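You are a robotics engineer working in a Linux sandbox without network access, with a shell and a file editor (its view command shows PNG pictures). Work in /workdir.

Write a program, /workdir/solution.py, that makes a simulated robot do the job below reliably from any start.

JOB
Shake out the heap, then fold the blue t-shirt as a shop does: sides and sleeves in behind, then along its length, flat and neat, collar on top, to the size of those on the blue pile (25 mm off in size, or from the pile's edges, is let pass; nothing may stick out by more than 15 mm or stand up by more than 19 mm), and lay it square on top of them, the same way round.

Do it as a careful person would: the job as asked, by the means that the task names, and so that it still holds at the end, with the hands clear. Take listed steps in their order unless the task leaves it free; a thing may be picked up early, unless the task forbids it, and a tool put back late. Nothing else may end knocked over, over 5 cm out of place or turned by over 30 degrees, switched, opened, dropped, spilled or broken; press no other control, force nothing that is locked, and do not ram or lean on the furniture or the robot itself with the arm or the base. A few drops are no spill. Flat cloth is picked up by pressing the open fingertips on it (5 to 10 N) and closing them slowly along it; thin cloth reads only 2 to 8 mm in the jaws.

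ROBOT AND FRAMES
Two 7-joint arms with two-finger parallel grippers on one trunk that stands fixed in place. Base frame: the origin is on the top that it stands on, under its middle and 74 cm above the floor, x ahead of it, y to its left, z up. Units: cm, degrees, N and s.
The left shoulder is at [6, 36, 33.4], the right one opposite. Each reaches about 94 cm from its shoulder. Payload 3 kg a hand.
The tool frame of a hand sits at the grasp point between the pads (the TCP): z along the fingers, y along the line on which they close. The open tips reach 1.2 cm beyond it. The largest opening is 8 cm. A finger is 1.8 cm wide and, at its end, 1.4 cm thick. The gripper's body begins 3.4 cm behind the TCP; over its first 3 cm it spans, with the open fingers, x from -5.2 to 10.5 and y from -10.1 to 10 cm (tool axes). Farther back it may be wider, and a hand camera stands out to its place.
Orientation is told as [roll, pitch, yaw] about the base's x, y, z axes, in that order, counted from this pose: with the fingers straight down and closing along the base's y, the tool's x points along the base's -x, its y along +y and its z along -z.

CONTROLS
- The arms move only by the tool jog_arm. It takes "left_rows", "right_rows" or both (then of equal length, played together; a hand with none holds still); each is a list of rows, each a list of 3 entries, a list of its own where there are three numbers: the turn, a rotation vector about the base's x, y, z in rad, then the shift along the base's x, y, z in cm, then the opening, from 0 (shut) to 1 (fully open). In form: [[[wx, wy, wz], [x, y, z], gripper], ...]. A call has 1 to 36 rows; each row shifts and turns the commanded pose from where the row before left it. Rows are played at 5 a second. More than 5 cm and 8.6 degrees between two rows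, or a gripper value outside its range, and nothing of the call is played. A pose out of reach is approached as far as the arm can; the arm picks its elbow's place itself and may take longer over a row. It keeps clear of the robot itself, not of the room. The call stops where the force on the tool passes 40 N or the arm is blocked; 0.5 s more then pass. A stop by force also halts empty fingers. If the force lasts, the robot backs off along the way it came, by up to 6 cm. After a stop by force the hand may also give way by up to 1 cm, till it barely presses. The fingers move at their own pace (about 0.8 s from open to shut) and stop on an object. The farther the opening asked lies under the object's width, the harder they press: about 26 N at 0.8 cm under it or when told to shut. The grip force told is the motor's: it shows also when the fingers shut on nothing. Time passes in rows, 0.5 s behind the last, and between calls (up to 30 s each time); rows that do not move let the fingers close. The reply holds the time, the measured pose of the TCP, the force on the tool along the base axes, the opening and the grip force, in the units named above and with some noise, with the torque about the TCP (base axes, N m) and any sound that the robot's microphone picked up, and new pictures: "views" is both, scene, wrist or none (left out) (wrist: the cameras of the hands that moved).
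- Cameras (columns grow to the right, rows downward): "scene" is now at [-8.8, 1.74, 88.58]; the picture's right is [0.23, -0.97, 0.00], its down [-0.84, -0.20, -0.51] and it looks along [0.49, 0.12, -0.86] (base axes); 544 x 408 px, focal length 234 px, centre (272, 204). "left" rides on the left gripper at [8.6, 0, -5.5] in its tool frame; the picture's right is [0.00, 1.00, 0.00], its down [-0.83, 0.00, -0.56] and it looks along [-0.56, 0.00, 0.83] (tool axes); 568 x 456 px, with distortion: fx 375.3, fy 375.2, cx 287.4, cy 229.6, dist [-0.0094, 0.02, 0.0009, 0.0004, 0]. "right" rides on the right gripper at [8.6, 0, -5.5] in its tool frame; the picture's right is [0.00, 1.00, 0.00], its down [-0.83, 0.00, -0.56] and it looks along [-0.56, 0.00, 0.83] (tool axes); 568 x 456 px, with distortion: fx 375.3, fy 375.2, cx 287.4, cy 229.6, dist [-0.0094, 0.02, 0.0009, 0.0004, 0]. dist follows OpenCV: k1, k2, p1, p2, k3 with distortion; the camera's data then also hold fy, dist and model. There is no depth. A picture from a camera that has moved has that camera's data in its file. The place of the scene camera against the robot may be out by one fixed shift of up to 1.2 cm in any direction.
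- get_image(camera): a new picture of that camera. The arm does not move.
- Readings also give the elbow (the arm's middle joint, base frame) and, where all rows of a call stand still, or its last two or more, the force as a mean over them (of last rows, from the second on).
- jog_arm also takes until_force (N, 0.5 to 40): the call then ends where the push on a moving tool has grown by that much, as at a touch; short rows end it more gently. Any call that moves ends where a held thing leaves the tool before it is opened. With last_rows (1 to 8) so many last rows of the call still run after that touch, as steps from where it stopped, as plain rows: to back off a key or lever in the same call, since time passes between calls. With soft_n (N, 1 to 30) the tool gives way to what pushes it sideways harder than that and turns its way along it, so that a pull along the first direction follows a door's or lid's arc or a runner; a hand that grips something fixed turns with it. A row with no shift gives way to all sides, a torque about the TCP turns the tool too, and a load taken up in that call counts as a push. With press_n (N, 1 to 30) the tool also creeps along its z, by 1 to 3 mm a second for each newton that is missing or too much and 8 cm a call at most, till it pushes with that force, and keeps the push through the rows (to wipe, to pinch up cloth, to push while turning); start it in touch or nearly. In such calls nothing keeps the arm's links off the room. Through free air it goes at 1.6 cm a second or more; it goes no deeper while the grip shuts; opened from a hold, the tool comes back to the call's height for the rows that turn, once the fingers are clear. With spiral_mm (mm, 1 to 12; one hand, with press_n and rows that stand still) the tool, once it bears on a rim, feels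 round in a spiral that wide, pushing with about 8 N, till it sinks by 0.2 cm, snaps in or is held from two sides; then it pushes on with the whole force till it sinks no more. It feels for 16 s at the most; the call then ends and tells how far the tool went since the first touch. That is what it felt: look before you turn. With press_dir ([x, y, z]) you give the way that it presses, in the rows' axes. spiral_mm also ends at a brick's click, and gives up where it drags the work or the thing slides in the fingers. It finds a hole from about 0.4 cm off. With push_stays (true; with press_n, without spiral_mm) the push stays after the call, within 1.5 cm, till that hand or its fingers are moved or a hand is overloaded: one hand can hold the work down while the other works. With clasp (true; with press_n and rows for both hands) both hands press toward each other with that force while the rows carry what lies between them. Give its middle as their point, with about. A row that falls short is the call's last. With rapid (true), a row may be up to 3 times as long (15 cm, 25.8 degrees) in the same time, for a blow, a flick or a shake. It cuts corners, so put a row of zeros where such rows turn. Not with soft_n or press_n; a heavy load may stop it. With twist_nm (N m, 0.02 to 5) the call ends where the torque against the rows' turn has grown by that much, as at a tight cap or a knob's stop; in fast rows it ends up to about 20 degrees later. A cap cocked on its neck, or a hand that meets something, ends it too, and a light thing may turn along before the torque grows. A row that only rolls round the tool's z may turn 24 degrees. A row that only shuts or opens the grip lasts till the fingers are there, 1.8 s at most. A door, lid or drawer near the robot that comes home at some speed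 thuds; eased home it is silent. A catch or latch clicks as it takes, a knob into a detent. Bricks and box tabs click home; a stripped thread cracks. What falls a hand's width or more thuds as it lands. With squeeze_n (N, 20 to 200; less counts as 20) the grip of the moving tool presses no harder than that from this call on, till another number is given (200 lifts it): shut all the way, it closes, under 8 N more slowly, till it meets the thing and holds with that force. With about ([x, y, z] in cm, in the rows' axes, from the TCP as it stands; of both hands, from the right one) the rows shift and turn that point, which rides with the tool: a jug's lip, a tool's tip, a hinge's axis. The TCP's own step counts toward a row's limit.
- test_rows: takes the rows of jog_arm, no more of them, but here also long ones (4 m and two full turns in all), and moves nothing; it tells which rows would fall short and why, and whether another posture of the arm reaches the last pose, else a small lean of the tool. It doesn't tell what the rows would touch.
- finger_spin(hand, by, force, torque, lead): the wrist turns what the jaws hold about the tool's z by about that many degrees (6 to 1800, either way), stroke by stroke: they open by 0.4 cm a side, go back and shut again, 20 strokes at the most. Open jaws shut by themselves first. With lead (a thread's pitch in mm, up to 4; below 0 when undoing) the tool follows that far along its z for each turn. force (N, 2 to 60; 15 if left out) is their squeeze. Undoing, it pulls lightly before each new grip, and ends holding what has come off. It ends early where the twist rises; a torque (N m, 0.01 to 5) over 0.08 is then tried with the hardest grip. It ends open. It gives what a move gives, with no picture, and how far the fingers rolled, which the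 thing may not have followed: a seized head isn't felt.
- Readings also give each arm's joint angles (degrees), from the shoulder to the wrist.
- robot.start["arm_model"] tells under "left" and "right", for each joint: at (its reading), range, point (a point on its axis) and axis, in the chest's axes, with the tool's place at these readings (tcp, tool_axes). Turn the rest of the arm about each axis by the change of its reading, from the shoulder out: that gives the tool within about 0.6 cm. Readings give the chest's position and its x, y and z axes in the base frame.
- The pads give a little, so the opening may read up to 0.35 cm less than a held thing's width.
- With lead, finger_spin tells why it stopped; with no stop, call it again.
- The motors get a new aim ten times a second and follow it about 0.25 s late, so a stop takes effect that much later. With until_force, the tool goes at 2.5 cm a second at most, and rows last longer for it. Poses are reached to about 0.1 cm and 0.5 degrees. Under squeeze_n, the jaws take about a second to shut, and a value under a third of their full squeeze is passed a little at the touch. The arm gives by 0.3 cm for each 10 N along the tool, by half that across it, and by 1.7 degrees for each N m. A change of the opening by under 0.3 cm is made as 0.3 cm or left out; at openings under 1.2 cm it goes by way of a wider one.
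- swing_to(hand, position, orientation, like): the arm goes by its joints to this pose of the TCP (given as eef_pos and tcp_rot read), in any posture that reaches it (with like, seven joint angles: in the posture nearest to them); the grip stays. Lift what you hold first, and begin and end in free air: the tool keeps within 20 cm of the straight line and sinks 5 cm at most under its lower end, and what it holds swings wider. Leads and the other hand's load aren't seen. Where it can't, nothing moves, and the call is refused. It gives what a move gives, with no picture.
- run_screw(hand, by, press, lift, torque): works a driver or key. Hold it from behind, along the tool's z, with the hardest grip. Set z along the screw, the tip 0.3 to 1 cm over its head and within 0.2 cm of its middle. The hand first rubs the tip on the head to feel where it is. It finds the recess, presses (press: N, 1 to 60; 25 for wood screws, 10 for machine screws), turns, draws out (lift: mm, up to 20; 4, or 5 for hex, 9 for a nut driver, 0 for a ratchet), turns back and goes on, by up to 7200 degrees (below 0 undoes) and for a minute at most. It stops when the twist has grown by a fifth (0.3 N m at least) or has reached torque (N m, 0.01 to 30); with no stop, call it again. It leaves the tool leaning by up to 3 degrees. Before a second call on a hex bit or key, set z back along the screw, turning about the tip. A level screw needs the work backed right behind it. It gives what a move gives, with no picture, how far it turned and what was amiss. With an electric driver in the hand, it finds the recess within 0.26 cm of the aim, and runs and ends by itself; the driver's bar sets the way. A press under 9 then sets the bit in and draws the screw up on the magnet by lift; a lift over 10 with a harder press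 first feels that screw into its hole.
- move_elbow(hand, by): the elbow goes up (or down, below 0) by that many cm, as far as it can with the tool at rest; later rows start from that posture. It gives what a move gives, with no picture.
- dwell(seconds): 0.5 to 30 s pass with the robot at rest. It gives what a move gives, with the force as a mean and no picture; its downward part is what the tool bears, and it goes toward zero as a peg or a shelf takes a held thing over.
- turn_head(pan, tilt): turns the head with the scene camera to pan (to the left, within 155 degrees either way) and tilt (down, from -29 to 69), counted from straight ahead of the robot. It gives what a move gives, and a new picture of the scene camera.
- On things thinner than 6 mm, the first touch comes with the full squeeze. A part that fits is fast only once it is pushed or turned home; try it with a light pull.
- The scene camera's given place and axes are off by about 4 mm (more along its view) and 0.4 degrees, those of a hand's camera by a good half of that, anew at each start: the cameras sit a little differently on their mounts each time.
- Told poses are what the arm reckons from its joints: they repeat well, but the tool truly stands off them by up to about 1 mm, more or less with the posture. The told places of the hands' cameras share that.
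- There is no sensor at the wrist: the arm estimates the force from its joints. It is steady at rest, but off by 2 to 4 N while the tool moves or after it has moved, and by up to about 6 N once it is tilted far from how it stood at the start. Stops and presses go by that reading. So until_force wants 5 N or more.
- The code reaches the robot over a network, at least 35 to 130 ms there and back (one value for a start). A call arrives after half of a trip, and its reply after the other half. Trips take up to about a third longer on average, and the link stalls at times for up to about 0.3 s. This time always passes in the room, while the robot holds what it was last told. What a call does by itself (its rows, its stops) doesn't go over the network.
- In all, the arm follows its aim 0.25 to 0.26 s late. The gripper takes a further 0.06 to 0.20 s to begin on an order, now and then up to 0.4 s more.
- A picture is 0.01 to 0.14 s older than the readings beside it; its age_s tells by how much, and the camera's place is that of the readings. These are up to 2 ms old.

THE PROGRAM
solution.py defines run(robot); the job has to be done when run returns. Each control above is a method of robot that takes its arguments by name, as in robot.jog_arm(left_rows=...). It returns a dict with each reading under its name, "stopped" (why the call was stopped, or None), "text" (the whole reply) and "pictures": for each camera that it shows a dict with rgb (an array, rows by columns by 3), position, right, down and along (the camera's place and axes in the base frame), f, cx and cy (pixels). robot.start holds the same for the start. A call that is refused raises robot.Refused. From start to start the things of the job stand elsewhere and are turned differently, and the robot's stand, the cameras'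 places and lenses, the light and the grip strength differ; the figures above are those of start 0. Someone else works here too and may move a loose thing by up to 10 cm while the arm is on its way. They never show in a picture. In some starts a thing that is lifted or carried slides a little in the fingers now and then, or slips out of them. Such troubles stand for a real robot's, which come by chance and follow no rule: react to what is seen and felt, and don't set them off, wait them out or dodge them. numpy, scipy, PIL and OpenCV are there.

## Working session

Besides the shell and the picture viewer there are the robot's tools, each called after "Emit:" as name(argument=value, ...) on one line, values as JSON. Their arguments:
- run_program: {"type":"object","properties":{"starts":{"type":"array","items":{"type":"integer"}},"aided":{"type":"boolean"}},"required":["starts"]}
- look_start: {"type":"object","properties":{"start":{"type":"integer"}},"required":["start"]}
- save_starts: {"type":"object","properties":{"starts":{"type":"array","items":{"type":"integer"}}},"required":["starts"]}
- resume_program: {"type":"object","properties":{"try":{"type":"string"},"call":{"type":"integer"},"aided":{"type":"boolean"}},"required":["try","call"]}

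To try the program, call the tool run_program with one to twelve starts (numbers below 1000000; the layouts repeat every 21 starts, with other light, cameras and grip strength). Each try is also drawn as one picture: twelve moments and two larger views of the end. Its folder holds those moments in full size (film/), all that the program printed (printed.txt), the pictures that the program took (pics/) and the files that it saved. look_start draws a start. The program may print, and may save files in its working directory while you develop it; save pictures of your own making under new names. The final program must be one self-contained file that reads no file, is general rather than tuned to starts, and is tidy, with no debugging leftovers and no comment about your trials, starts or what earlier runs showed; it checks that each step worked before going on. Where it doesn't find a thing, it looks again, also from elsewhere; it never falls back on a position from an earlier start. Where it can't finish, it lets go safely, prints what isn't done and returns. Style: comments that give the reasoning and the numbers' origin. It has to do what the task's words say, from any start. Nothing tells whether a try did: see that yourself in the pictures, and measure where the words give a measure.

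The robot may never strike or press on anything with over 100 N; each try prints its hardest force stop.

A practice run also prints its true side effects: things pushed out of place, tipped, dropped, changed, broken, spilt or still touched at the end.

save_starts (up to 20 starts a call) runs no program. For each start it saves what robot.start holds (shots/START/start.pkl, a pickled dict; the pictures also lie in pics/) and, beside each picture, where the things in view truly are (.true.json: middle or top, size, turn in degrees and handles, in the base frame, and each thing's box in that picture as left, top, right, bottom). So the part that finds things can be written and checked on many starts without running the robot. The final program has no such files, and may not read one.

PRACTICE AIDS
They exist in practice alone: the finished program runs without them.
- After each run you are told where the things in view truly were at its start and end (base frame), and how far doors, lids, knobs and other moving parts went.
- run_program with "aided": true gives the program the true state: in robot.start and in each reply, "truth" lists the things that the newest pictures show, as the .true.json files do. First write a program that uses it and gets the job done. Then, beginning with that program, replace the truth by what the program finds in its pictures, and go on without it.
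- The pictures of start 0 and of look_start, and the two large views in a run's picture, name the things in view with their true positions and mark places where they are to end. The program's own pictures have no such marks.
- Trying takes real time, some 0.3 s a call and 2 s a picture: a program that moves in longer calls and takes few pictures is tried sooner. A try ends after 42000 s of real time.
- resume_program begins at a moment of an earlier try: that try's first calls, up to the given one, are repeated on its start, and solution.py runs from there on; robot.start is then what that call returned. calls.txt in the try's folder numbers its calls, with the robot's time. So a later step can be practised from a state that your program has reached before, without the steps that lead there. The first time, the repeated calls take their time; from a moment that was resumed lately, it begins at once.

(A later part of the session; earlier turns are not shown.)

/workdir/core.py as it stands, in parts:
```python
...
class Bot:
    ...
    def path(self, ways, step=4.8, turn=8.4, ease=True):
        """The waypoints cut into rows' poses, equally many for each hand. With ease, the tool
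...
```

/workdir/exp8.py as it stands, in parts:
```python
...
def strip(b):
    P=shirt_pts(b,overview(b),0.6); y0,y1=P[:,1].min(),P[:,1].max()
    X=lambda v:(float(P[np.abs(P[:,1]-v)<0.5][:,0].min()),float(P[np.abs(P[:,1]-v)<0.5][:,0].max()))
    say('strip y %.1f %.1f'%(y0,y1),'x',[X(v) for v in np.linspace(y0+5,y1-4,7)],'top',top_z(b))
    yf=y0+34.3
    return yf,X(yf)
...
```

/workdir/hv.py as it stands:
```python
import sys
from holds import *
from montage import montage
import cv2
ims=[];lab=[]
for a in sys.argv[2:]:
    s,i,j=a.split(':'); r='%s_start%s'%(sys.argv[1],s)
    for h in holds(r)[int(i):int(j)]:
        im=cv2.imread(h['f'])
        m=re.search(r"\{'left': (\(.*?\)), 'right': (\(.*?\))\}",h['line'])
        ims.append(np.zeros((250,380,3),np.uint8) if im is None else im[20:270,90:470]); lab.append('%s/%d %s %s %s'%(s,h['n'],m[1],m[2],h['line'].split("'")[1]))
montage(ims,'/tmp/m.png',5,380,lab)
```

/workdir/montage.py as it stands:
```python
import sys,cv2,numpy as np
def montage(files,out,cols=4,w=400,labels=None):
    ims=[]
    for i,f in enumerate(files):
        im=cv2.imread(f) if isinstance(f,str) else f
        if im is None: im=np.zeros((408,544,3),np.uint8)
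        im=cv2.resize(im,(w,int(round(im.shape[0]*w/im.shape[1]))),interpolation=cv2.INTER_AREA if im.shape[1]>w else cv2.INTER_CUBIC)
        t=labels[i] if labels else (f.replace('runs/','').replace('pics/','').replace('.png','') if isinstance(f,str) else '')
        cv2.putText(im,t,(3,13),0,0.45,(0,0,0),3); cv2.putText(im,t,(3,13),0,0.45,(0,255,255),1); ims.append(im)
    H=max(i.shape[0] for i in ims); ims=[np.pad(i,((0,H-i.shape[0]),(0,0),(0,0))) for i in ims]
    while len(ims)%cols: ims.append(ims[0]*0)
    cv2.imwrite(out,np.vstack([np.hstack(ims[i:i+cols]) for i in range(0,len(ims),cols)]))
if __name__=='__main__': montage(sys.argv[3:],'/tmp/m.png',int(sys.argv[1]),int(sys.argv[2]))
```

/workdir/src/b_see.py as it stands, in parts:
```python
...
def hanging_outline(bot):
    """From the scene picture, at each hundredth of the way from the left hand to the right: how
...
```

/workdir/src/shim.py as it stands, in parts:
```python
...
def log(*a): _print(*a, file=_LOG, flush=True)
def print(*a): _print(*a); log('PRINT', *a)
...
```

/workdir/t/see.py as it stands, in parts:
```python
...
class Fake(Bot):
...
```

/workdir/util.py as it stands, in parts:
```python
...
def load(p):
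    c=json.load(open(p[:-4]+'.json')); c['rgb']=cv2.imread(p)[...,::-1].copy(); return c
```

View /tmp/m.png

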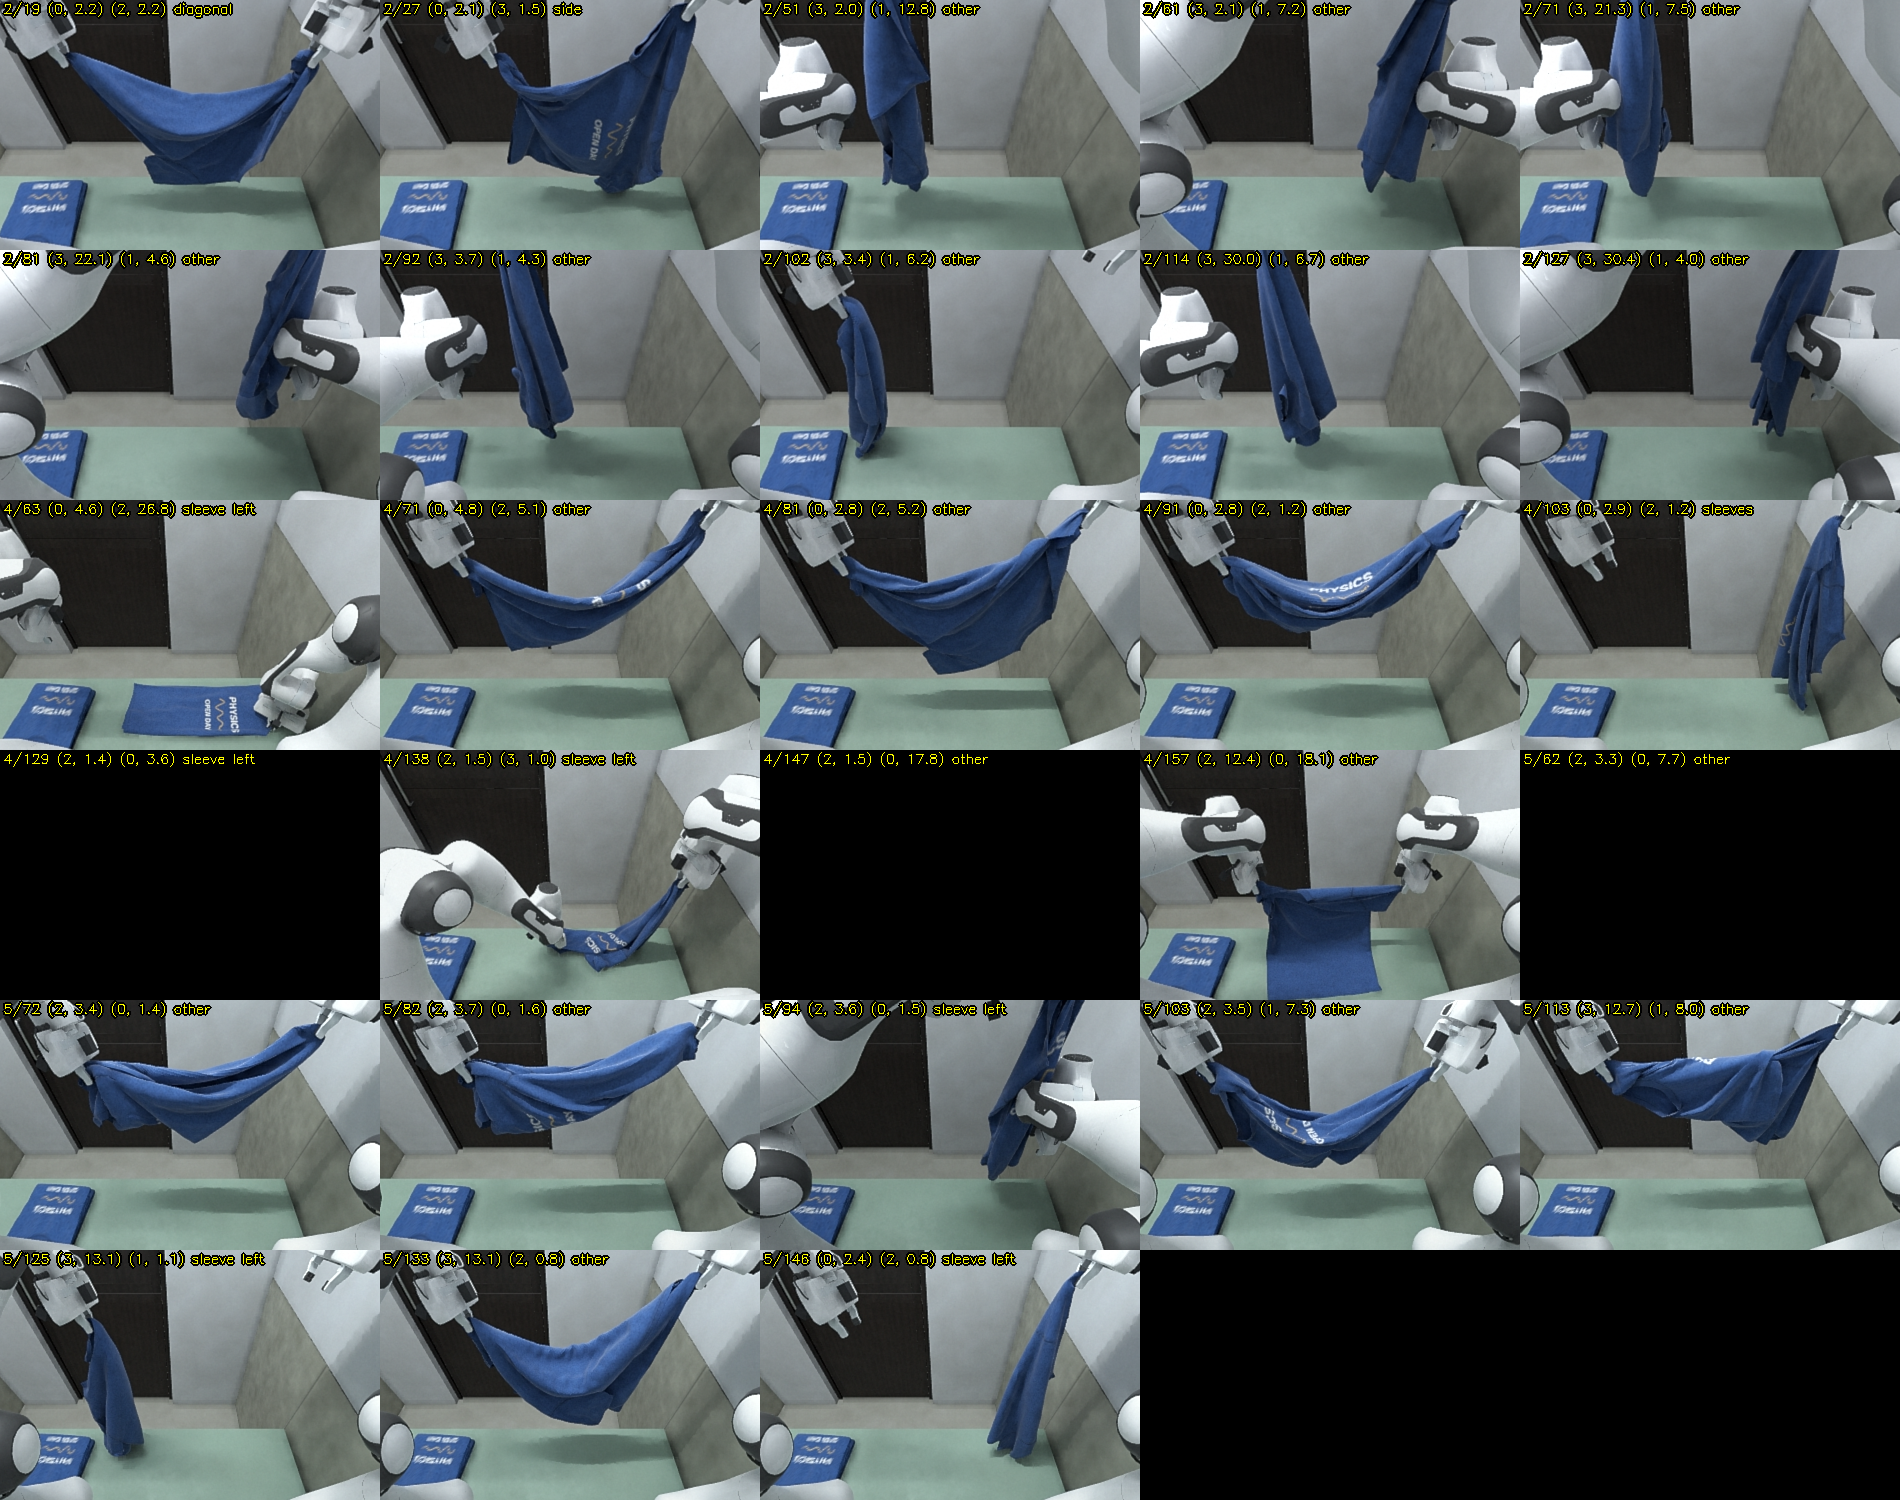

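```bash
cd /workdir; cat > holds.py <<'EOF'
"""All hold_up results of a run with their scene picture (matched by the logged outline)."""
import re,sys,glob,os,json,pickle
import numpy as np
sys.path.insert(0,'/workdir/t')
from util import load
def holds(r):
    cache='runs/%s/holds.pkl'%r
    if os.path.exists(cache): return pickle.load(open(cache,'rb'))
    from see import Fake,hanging_outline,Failed
    out=[]; last=None; lastT=None; off=0
    for l in open('runs/%s/log.txt'%r):
        m=re.match(r'(\d+) (\w+) t=([\d.]+) real=(\d+) L (\[.*?\]) .* R (\[.*?\]) ',l)
        if m: last=(int(m[1]),eval(m[5]),eval(m[6]))
        if l.startswith('   truth'):
            a=re.findall(r'-?\d+\.\d+',l); lastT=np.array(a[:15],float).reshape(5,3)
        if l.startswith('--> hold_up'):
            prof=np.array(eval(re.search(r'array\((\[.*?\])\)',l)[1])); best=None
            for k in range(last[0]+off-2,last[0]+off+16):
                f='runs/%s/pics/%03d_scene.png'%(r,k)
                if not os.path.exists(f): continue
                b=Fake({'pictures':{'scene':load(f)},'left_eef_pos':last[1],'right_eef_pos':last[2]})
                try: e=np.abs(hanging_outline(b)[1][5::10].astype(int)-prof).sum()
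                except Failed: continue
                if best is None or e<best[0]: best=(e,k,f)
                if e==0: break
            off=best[1]-last[0]
            out.append(dict(n=last[0],L=last[1],R=last[2],T=lastT,line=l.strip(),f=best[2],err=best[0]))
    pickle.dump(out,open(cache,'wb'))
    return out
if __name__=='__main__':
    for s in sys.argv[2:]: print(s,[(h['n'],h['f'][-13:-10],h['err']) for h in holds('%s_start%s'%(sys.argv[1],s))])
EOF
python3 holds.py 017 0 1 2 3 4 5 6 7 8 9 10 11 | sed 's/np.int64//g'; python3 hv.py 017 2:0:10 4:2:12 5:2:12
```

```text
0 [(19, '021', (0)), (27, '029', (0)), (63, '070', (0)), (71, '078', (0)), (79, '086', (0)), (91, '098', (0)), (100, '107', (0)), (110, '117', (0)), (122, '129', (0)), (130, '137', (0)), (140, '147', (0)), (163, '170', (0))]
1 [(17, '019', (0)), (25, '027', (0)), (34, '036', (0)), (47, '050', (0)), (72, '077', (0)), (81, '086', (0)), (116, '123', (0)), (124, '131', (0))]
2 [(19, '021', (0)), (27, '029', (0)), (51, '056', (0)), (61, '066', (0)), (71, '076', (0)), (81, '086', (0)), (92, '097', (0)), (102, '107', (0)), (114, '119', (0)), (127, '132', (0))]
3 [(19, '021', (0)), (27, '029', (0)), (61, '069', (0)), (73, '081', (0)), (99, '108', (0)), (111, '120', (0)), (119, '128', (0))]
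4 [(19, '021', (0)), (27, '029', (0)), (63, '071', (0)), (71, '079', (0)), (81, '089', (0)), (91, '099', (0)), (103, '111', (0)), (129, '138', (0)), (138, '147', (0)), (147, '156', (0)), (157, '166', (0))]
5 [(19, '021', (0)), (27, '029', (0)), (62, '069', (0)), (72, '079', (0)), (82, '089', (0)), (94, '101', (0)), (103, '110', (0)), (113, '120', (0)), (125, '132', (0)), (133, '140', (0)), (146, '153', (0))]
6 [(19, '021', (0)), (29, '031', (0)), (37, '039', (0)), (49, '051', (0)), (57, '059', (0)), (69, '071', (0)), (95, '098', (0)), (107, '110', (0)), (115, '118', (0)), (127, '130', (0)), (166, '171', (0)), (184, '189', (0)), (192, '197', (0)), (204, '209', (0)), (230, '235', (0)), (257, '262', (0)), (284, '289', (0))]
7 [(19, '021', (0)), (27, '029', (0)), (53, '058', (0)), (61, '066', (0)), (71, '076', (0)), (98, '104', (0)), (106, '112', (0)), (118, '124', (0)), (130, '136', (0)), (142, '148', (0)), (150, '156', (0)), (163, '169', (0))]
8 [(19, '021', (0)), (27, '029', (0)), (63, '069', (0)), (71, '077', (0)), (81, '087', (0)), (93, '099', (0)), (101, '107', (0)), (111, '117', (0)), (123, '129', (0)), (135, '141', (0)), (143, '149', (0)), (151, '157', (0)), (163, '169', (0))]
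9 [(17, '019', (0)), (29, '031', (0)), (37, '039', (0)), (45, '047', (0)), (57, '059', (0)), (82, '086', (0)), (90, '094', (0)), (102, '106', (0)), (114, '118', (0)), (122, '126', (0)), (149, '154', (0)), (157, '162', (0)), (169, '174', (0)), (177, '182', (0)), (189, '194', (0)), (198, '203', (0)), (209, '214', (0)), (221, '226', (0)), (231, '236', (0)), (257, '262', (0))]
10 [(19, '021', (0)), (27, '029', (0)), (53, '059', (0)), (63, '069', (0)), (75, '081', (0)), (86, '092', (0)), (96, '102', (0)), (105, '111', (0)), (118, '124', (0)), (126, '132', (0)), (136, '142', (0)), (148, '154', (0)), (156, '162', (0))]
11 [(19, '021', (0)), (27, '029', (0)), (62, '068', (0)), (74, '080', (0)), (86, '092', (0)), (96, '102', (0)), (106, '112', (0)), (114, '120', (0)), (126, '132', (0)), (135, '141', (0)), (148, '154', (0)), (157, '163', (0)), (169, '175', (0))]
```

View /tmp/m.png

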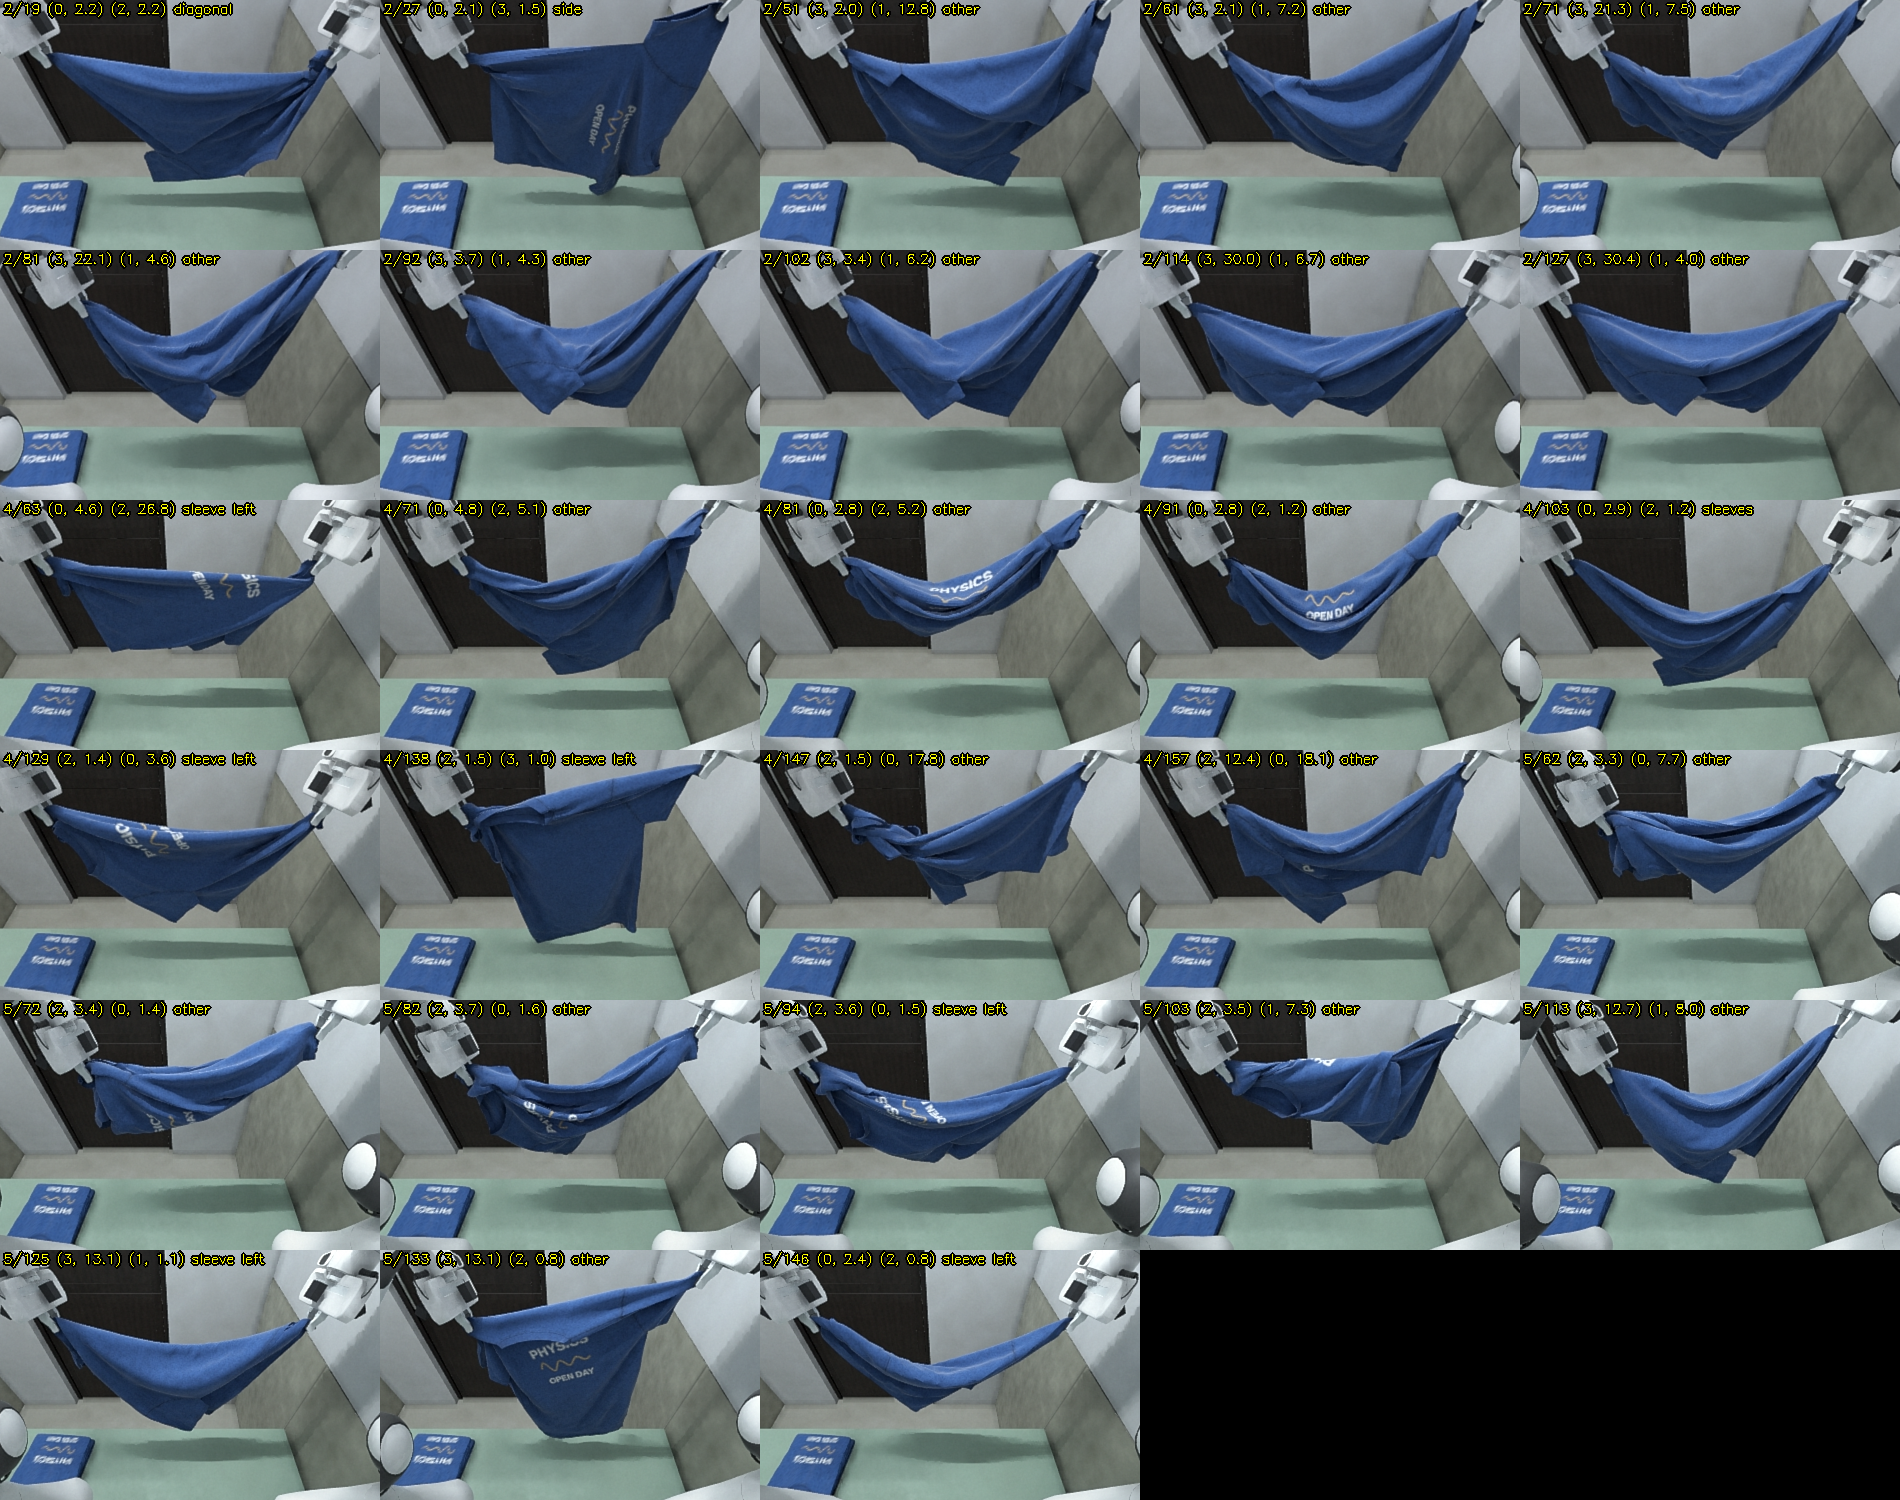

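```bash
cd /workdir; cat exp8.py | head -150; grep -n "def " lib4.py
```

```text
def corner(P,tip,r=6):
    d=tip-P[np.linalg.norm(P-tip,axis=1)<r].mean(0); return d/np.linalg.norm(d)
def held(b):
    T=truth(b)
    if T is not None: say('  held',{h:(int(np.argmin(np.linalg.norm(T[:4]-b.pos(h),axis=1))),float(np.linalg.norm(T[:4]-b.pos(h),axis=1).min().round(1))) for h in SG},'t',b.st['time'])
def holding(b,h): return b.grip[h]==0 and b.st[h+'_opening']>0.12
def overview(b):
    b.move(left=[([48,20,30],up('left',-10),1),([43,0,51],tool(-3,-28,-7),1)],right=[([50,-33,22],up('right',-10),1),([50,-38,26],up('right',-10),1)],views='both',**FAST); truth(b)
    return b.st['pictures']['left']
def first(b):
    b.move(left=([48,12,42],rpy(0,34,0),1),right=([47,-33,36],tool(45),1),views='wrist',**FAST)
    P=shirt_pts(b,b.st['pictures']['left'],1.0); c=P.mean(0)
    tip=P[np.argmax(np.linalg.norm(P-c,axis=1))]; d=corner(P,tip,7)
    yaw=near_yaw(heading(d)+90,45); g=tip-2.2*d
    say('first',tip,round(yaw))
    b.move(left=([47,38,40],tool(-90),1),right=([40,-12,28],tool(yaw),1),**FAST)
    b.move(right=([*g,20],tool(yaw),1),**FAST)
    pinch(b,{'right':([*g,1.45],tool(yaw))})
def tail(b,h='right'):
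    s=SG[h]; o=OTHER[h]; p=b.pos(h); mid=0 if h=='right' else -10
    b.move(**{h:[([max(p[0],36),p[1]*0.7,max(p[2],35)],None,0),([46,mid-s*10,80],tool(-s*90,10,-s*65),0)],o:[(None,None,1),([47,-s*33,36],tool(s*90),1)]},**FAST)
    shake(b,[h],n=2,views='scene'); truth(b); holds(b,[h])
    b.move(**{h:[([46,mid+s*38,40],tool(-s*90,-10,-s*10),0)],o:[([46,mid-s*18,30],tool(s*90,0,-s*10),1)]},views='both'); truth(b)
    P=shirt_pts(b,b.st['pictures'][o]); P=P[P[:,0]<56]
    tip=P[np.argmax(-s*P[:,1])]; d=corner(P,tip,7); yaw=near_yaw(heading(d),s*90)
    say('tail',tip,round(yaw))
    pinch(b,{o:([*(tip-2.2*d),1.3],tool(yaw))}); held(b)
def stretch(b,limit,force=5):
    w=b.pos('left')[1]-b.pos('right')[1]
    b.move(**both(lambda h:(b.pos(h)+[0,SG[h]*(limit-w)/2,0],None,0)),until_force=force,step=0.5,ease=False)
    holds(b); return b.pos('left')[1]-b.pos('right')[1]
def profile(b):
    c=b.st['pictures']['scene']; L,R=b.pos('left'),b.pos('right')
    u=np.linspace(0,1,101); d=np.arange(0,80,0.5)
    P=L+(R-L)*u[None,:,None]-d[:,None,None]*np.array([0,0,1.])
    m=blue(c['rgb']); M=sample(c,filled(m),P)&(P[...,2]>-3)
    l,n=ndi.label(M)
    if not n: raise Failed('nothing hangs')
    M=l==1+np.argmax(ndi.sum(M,l,range(1,n+1)))
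    depth=np.array([d[M[:,k]].max() if M[:,k].any() else 0 for k in range(101)])
    inner=ndi.binary_erosion(M,iterations=4)
    return depth,np.mean(~sample(c,m,P)[inner])
def hang(b):
    at=lambda h,w,lead=0:[47,-3+SG[h]*w/2,60+(lead if h=='right' else 0)]
    w=np.linalg.norm(b.pos('left')-b.pos('right'))
    b.move(**both(lambda h:(at(h,w),up(h,-12,20),0)),rapid=True,step=7,turn=14)
    span=stretch(b,80); lead=b.lead if span<60 else 0
    w=np.sqrt(span**2-lead**2)-(1.5 if lead else 3)
    b.move(**both(lambda h:(at(h,w,lead),None,0)))
    shake(b,SG,n=2,a=11,views='scene'); held(b); holds(b)
    depth,printed=profile(b); D=lambda a,z:np.median(depth[a:z])
    if span>60:
        if D(20,30)>36 and D(70,80)>36: kind='sleeves'
        elif min(D(18,26),D(74,82))<28: kind='diagonal' if D(18,26)<D(74,82) else 'sleeve left'
        else: kind='other'
    elif span>46 and depth.max()>56:
        if depth.argmax()>60 and 33<D(12,30)<52: kind='side'
        elif depth.argmax()<55: kind='sleeve left'
        else: kind='other'
    else: kind='other'
    say('hang',kind,'span %.1f print %.3f'%(span,printed),depth[5::10].astype(int),depth.max(),depth.argmax())
    return kind,printed>0.008,depth
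def regrasp(b,h,toward,depth,y_look):
    y=both(lambda k:b.pos(k)[1]-SG[k]); s=SG[h]; x=25 if h=='right' else 29
    b.move(**both(lambda k:[([x,y[k],depth+4],up(k,-42,10),0),([x+3,y[k],depth-3],up(k,-42,10),0),([50,y[k],depth+x-49],up(k,-15,10),0)]),views='scene'); truth(b); holds(b)
    b.move(**{h:[(None,None,1),(b.pos(h)+[0,0,8],None,1),([36,y_look,32],tool(-s*80,-20,s*14),1)]},views='both',**FAST); T=truth(b)
    P=shirt_pts(b,b.st['pictures'][h]); tip=P[np.argmax(P@toward)]
    d=corner(P,tip); yaw=(heading(d)+s*45+45)%90-45-s*45
    say('regrasp',h,tip,round(yaw))
    pinch(b,{h:([*(tip-2.2*d),1.3],tool(yaw))}); held(b)
def spread(b):
    last='left'
    for _ in range(b.rounds):
        try:
            hands=[h for h in SG if holding(b,h)]
            if not hands: first(b); continue
            if len(hands)==1: tail(b,hands[0]); last=OTHER[hands[0]]; continue
            kind,printed,depth=hang(b)
            if kind=='side' and printed: return
            if kind=='side': regrasp(b,'left',[-1,1],np.median(depth[10:30]),18); last='left'
            elif kind=='sleeves': regrasp(b,'left',[-1,1 if printed else -1],np.median(depth[30:70]),18 if printed else -12); last='left'
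            elif kind=='other': b.move(**{OTHER[last]:(None,None,1)})
            else: regrasp(b,'right',[-1,0.6 if kind=='diagonal' else -0.3],depth.max(),0 if kind=='diagonal' else -8); last='right'
        except Failed as e: say('again:',e)
    raise Failed('not spread')
def lay_face_up(b):
    y=both(lambda h:b.pos(h)[1]); L={'left':0,'right':b.lead}
    b.move(**both(lambda h:[([25,y[h],57+L[h]],up(h,-40,10),0),([25,y[h],32+L[h]],up(h,-42,5),0),([25+L[h]*0.5,y[h],25+L[h]*0.5],up(h,-42,5),0),([40+L[h],y[h],10],up(h,-30),0),([48+L[h],y[h],3],up(h,-25),0)]),views='scene'); truth(b); holds(b)
    tip=b.pos('right')[0]
    b.move(**both(lambda h:[(None,None,0.5),(b.pos(h)+[2,0,3],None,0.5),(b.pos(h)+[3,0,12],None,0.5)]))
    return tip
def fold_line(b,tip,flap=10.0):
    P=shirt_pts(b,overview(b),0.3)
    far=P[:,0]>38; hem_y=np.max(P[far][:,1])
    ys=hem_y-np.arange(5,18,1.0); seam=np.median([P[np.abs(P[:,1]-v)<0.3][:,0].max() for v in ys])
    x={'left':seam-flap,'right':tip-22.2}
    ends=both(lambda h:np.array([x[h],SG[h]*np.max(SG[h]*P[np.abs(P[:,0]-x[h])<0.8][:,1])]))
    say('seam %.1f'%seam,'line',ends['right'],ends['left'])
    return ends
def let_go(b,out):
    P=both(b.pos)
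    b.move(**both(lambda h:[(None,None,0.35),(P[h]+np.r_[out[h]*2.5,0.3],None,0.35),(P[h]+np.r_[out[h]*5,1.5],None,0.35),(P[h]+np.r_[out[h]*5,12],None,0.35)]),ease=False)
def tuck(b,ends,width=27):
    across=b.kind in (0,3); op=(0.7,0.7,0.6,0.58)[b.kind]; inset=(1.6,2.0,0.9,1.6)[b.kind]
    R=lambda h,tx=0:up(h,tx) if across else tool(0,tx)
    pts=both(lambda h:ends[h]-[0,SG[h]*inset])
    b.move(**both(lambda h:([*pts[h],22],R(h),op)),**FAST)
    pinch(b,both(lambda h:([*pts[h],1.2],R(h))),open_=op,views='wrist',scoop=both(lambda h:np.array([0,-SG[h]*2.4])) if b.kind==2 else None)
    truth(b); say('line pinch',b.kind,b.st['left_opening'],b.st['right_opening'])
    w=np.linalg.norm(b.pos('left')-b.pos('right')); y=both(lambda h:-7+SG[h]*w/2)
    xb=53-width; g=op*4-1.2 if across else -0.8
    b.move(**both(lambda h:[([42,y[h],25],R(h,-10),0),([xb+23,y[h],53],R(h,-5),0)]))
    down=lambda h:[([xb+9,y[h],38-g],R(h,-25),0),([xb-2,y[h],width-g],R(h,-40),0)]
    back=lambda h:[([xb+4,y[h],width-6-g],R(h,-40),0),([xb+width-6-g,y[h],6],R(h,-30),0),([xb+width-g,y[h],2.4],R(h,-30),0)]
    y=both(lambda h:-7+SG[h]*(30 if across else 32))
    b.prepare(**both(lambda h:[([xb+23,y[h],53],None,0)]+down(h)+back(h)))
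    w=stretch(b,64)-0.7; y=both(lambda h:-7+SG[h]*w/2)
    b.move(**both(lambda h:([xb+23,y[h],51],None,0)),views='scene'); truth(b); holds(b)
    say('line span %.1f'%w,b.st['left_wrist_force'],b.st['right_wrist_force'])
    b.move(**both(down),views='scene'); truth(b)
    b.move(**both(back),views='both'); truth(b); holds(b)
    let_go(b,both(lambda h:np.array([1.,0]) if across else np.array([0.,SG[h]])))
def strip(b):
    P=shirt_pts(b,overview(b),0.6); y0,y1=P[:,1].min(),P[:,1].max()
    X=lambda v:(float(P[np.abs(P[:,1]-v)<0.5][:,0].min()),float(P[np.abs(P[:,1]-v)<0.5][:,0].max()))
    say('strip y %.1f %.1f'%(y0,y1),'x',[X(v) for v in np.linspace(y0+5,y1-4,7)],'top',top_z(b))
    yf=y0+34.3
    return yf,X(yf)
def top_z(b): return [t['top_z'] for t in b.st.get('truth') or [] if 'own_corners' in t]
def halve(b,yf,xs):
    X={'left':xs[0]+1.6,'right':xs[1]-1.6}; w=X['right']-X['left']; xc=(X['right']+X['left'])/2
    Y={'left':0,'right':180}; OUT={'left':5,'right':20}
    def at(h,c,z,a,lean=0,w=w,more=0):
        d=unit(a); t=SG[h]*(OUT[h]+(more if h=='right' else 0))*d-lean*unit(a+90)
        return ([*(np.array(c)-SG[h]*w/2*d),z],tool(Y[h]+a,*t),0)
    b.move(left=([X['left']+6,yf+8,26],tool(0,-5),b.op),right=([X['right'],yf-22,24],tool(140,-10),b.op),**FAST)
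    b.move(right=([X['right'],yf-4,18],tool(180,-OUT['right']),b.op),**FAST)
    pinch(b,both(lambda h:at(h,(xc,yf),1.4,0)[:2]),open_=b.op,views='wrist')
    truth(b); say('middle pinch',b.op,b.st['left_opening'],b.st['right_opening'],'w %.1f'%w)
    w2=w+b.pull
    b.move(**both(lambda h:[at(h,(xc,yf),12,0),at(h,(43,yf),38,0,0,w2)]),views='scene'); truth(b); holds(b)
    b.move(**both(lambda h:[at(h,(43,yf+a/6),39+a/30,-a,a/4,w2) for a in (22,45,68,90)]),views='scene'); truth(b)
    return lambda h,c,z,a,lean,more=0:at(h,c,z,a,lean,w2,more)
def lay_packet(b,at,r):
    g=b.op*4-1.2; hang=34.3-g; end=r.length/2-g; a0=end-hang-1.5; a=r.a-90; Z=PILE_TOP
    b.move(**both(lambda h:at(h,r.at(-2,0),Z+hang+5,a,25)),views='scene'); truth(b)
    b.move(**both(lambda h:[at(h,r.at(a0+1,0),Z+hang+3,a,40),at(h,r.at(a0+1,0),Z+hang,a,40)]),views='scene'); truth(b)
    b.move(**both(lambda h:[at(h,r.at(a0+5,0),Z+hang-3.5,a,40),at(h,r.at(end-7,0),Z+8,a,30 if h=='left' else 15,6),at(h,r.at(end,0),Z+3,a,30 if h=='left' else 10,8)]),views='both'); truth(b); holds(b)
    P=both(b.pos); u=np.r_[r.u,0]; R=b.rot('right')
    b.move(**both(lambda h:[(None,None,0.35),(P[h]+u*2.5+[0,0,0.3],b.rot(h),0.35),(P[h]+u*5+[0,0,1.5],b.rot(h),0.35),(P[h]+u*5+[0,-3,12],b.rot(h),0.35)]))
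6:def rpy(r,p,y): return Rot.from_euler('xyz',[r,p,y],degrees=True).as_matrix()@R0
7:def to_rpy(R): return Rot.from_matrix(R@R0.T).as_euler('xyz',degrees=True)
8:def tool(yaw,tx=0,ty=0): return Rot.from_rotvec(np.radians([ty,-tx,0])).as_matrix()@rpy(0,0,yaw)
9:def near_yaw(yaw,ref): return (yaw-ref+90)%180-90+ref
10:def rod(w):
12:def logr(R):
14:def split(R):
19:    def __init__(s,start,h):
24:    def fk(s,q):
30:    def step(s,q,p,R,swivel=0.0):
41:    def room(s,q,P):
43:    def unwound(s,p,yaw):
46:    def swivel(s,P):
49:    def follow(s,q,poses,allow=0):
58:    def swivelled(s,q,by):
63:    def upright(s,q):
73:    def eased(s,p,R,axis=None):
87:    def __init__(s,robot):
91:    def pos(s,h): return np.array(s.st[h+'_eef_pos'],float)
92:    def rot(s,h): return rpy(*s.st[h+'_tcp_rot'])
93:    def q(s,h): return np.array(s.st[h+'_joint angles'],float)
94:    def call(s,name,**k):
102:    def posture(s,h,poses,want=0):
122:    def prepare(s,ease=True,**ways):
124:    def path(s,ways,step,turn,least,ease):
141:    def move(s,left=None,right=None,step=4.8,turn=8.4,least=1,views='none',ease=True,lenient=False,**k):
161:    def pic(s,cam):
165:def log(*a): print(*a,file=LOG,flush=True)
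166:def say(*a): print(*a); log(*a)
167:def project(c,P):
175:def blue(rgb):
179:def filled(m): return ndi.binary_fill_holes(ndi.binary_closing(m,iterations=2)|m)
180:def sample(c,m,P):
183:def unit(a): return np.array([np.cos(np.radians(a)),np.sin(np.radians(a))])
184:def heading(d): return np.degrees(np.arctan2(d[1],d[0]))
187:def topmask(c,z=0.5): return sample(c,filled(blue(c['rgb'])),np.stack([GX,GY,GX*0+z],-1))
188:def blobs(m):
192:def shirt_pts(b,c,z=0.5):
202:def truth(b,show=True):
208:def ray(c,uv):
211:def up(h,tx=0,ty=0): return tool(-SG[h]*90,tx,-SG[h]*ty)
212:def both(f): return {h:f(h) for h in SG}
213:def holds(b,hs=SG):
218:def pinch(b,targets,open_=1.0,views='none',hover=7,scoop=None):
231:def shake(b,hs,n=2,a=12,views='none'):
```

```bash
cd /workdir; for s in 0 1 2 3 4 5 6 7 8 9 10 11; do echo -- $s; grep -i "^hang\|hold" runs/014_start$s/log.txt | cut -c1-200; done
```

```text
-- 0
hang diagonal span 78.2 print 0.000 [ 1  6 14 41 41 40 39 37 31 29] 41.0 34
hang side span 47.9 print 0.056 [41 37 39 42 45 48 50 52 61 60] 63.5 89
-- 1
hang sleeves span 63.2 print 0.040 [ 6 26 55 54 53 52 51 50 49 50] 55.5 24
hang diagonal span 79.0 print 0.000 [ 2  8 16 40 43 42 41 37 31 22] 43.5 40
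hang side span 53.3 print 0.047 [ 1 12 42 45 46 47 49 50 70 56] 70.5 85
-- 2
hang diagonal span 76.9 print 0.000 [ 1  7 15 36 43 42 41 39 34 31] 43.0 37
hang diagonal span 78.7 print 0.000 [ 0  7 14 21 26 26 26 22 17 11] 28.5 57
-- 3
hang diagonal span 67.1 print 0.000 [ 5 15 23 49 49 49 49 47 45 36] 49.5 51
hang side span 55.0 print 0.043 [40 41 43 46 47 49 52 67 64 54] 68.0 77
-- 4
hang diagonal span 73.6 print 0.000 [ 2  9 18 43 43 42 41 39 33 30] 43.5 34
hang side span 53.2 print 0.037 [15 37 41 43 44 44 45 49 63 53] 64.5 87
-- 5
hang diagonal span 76.5 print 0.000 [ 1  8 16 43 42 40 39 37 31 30] 43.0 33
hang side span 56.0 print 0.042 [ 2 40 41 42 45 48 51 56 59 60] 62.5 79
-- 6
hang sleeve left span 78.5 print 0.000 [ 2  7 15 29 20 12 10  8  5  4] 29.5 34
hang other span 43.6 print 0.015 [ 5 27 48 48 49 50 49 49 51 58] 61.5 100
-- 7
hang diagonal span 77.3 print 0.000 [ 2  8 16 42 42 40 39 38 31 23] 42.5 34
hang side span 52.9 print 0.034 [ 2 38 39 42 44 46 49 52 66 53] 67.5 87
-- 8
hang diagonal span 70.2 print 0.000 [ 3 11 20 47 47 47 47 45 43 33] 47.5 38
hang side span 54.5 print 0.042 [35 41 46 48 48 49 51 61 63 58] 64.0 81
-- 9
hang sleeves span 68.3 print 0.053 [ 4  8 49 49 49 50 49 49 48  5] 51.0 28
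hang diagonal span 78.5 print 0.000 [ 1  8 16 38 42 41 39 36 30 20] 43.0 36
hang side span 53.2 print 0.057 [ 1  9 41 43 44 45 46 47 68 49] 68.5 84
-- 10
hang diagonal span 78.8 print 0.000 [ 3  9 18 44 43 41 40 38 31 23] 44.0 34
hang side span 58.4 print 0.039 [32 38 43 44 45 44 58 64 51 51] 64.5 75
-- 11
hang diagonal span 75.6 print 0.000 [ 1  9 18 44 44 43 42 40 35 33] 44.0 33
hang side span 57.1 print 0.039 [ 0 39 40 42 43 44 47 67 51 52] 67.0 74
```

```bash
cd /workdir; python3 hv.py 017 1:0:5 6:0:10 9:0:10 0:2:7
```

```text
(no output)
```

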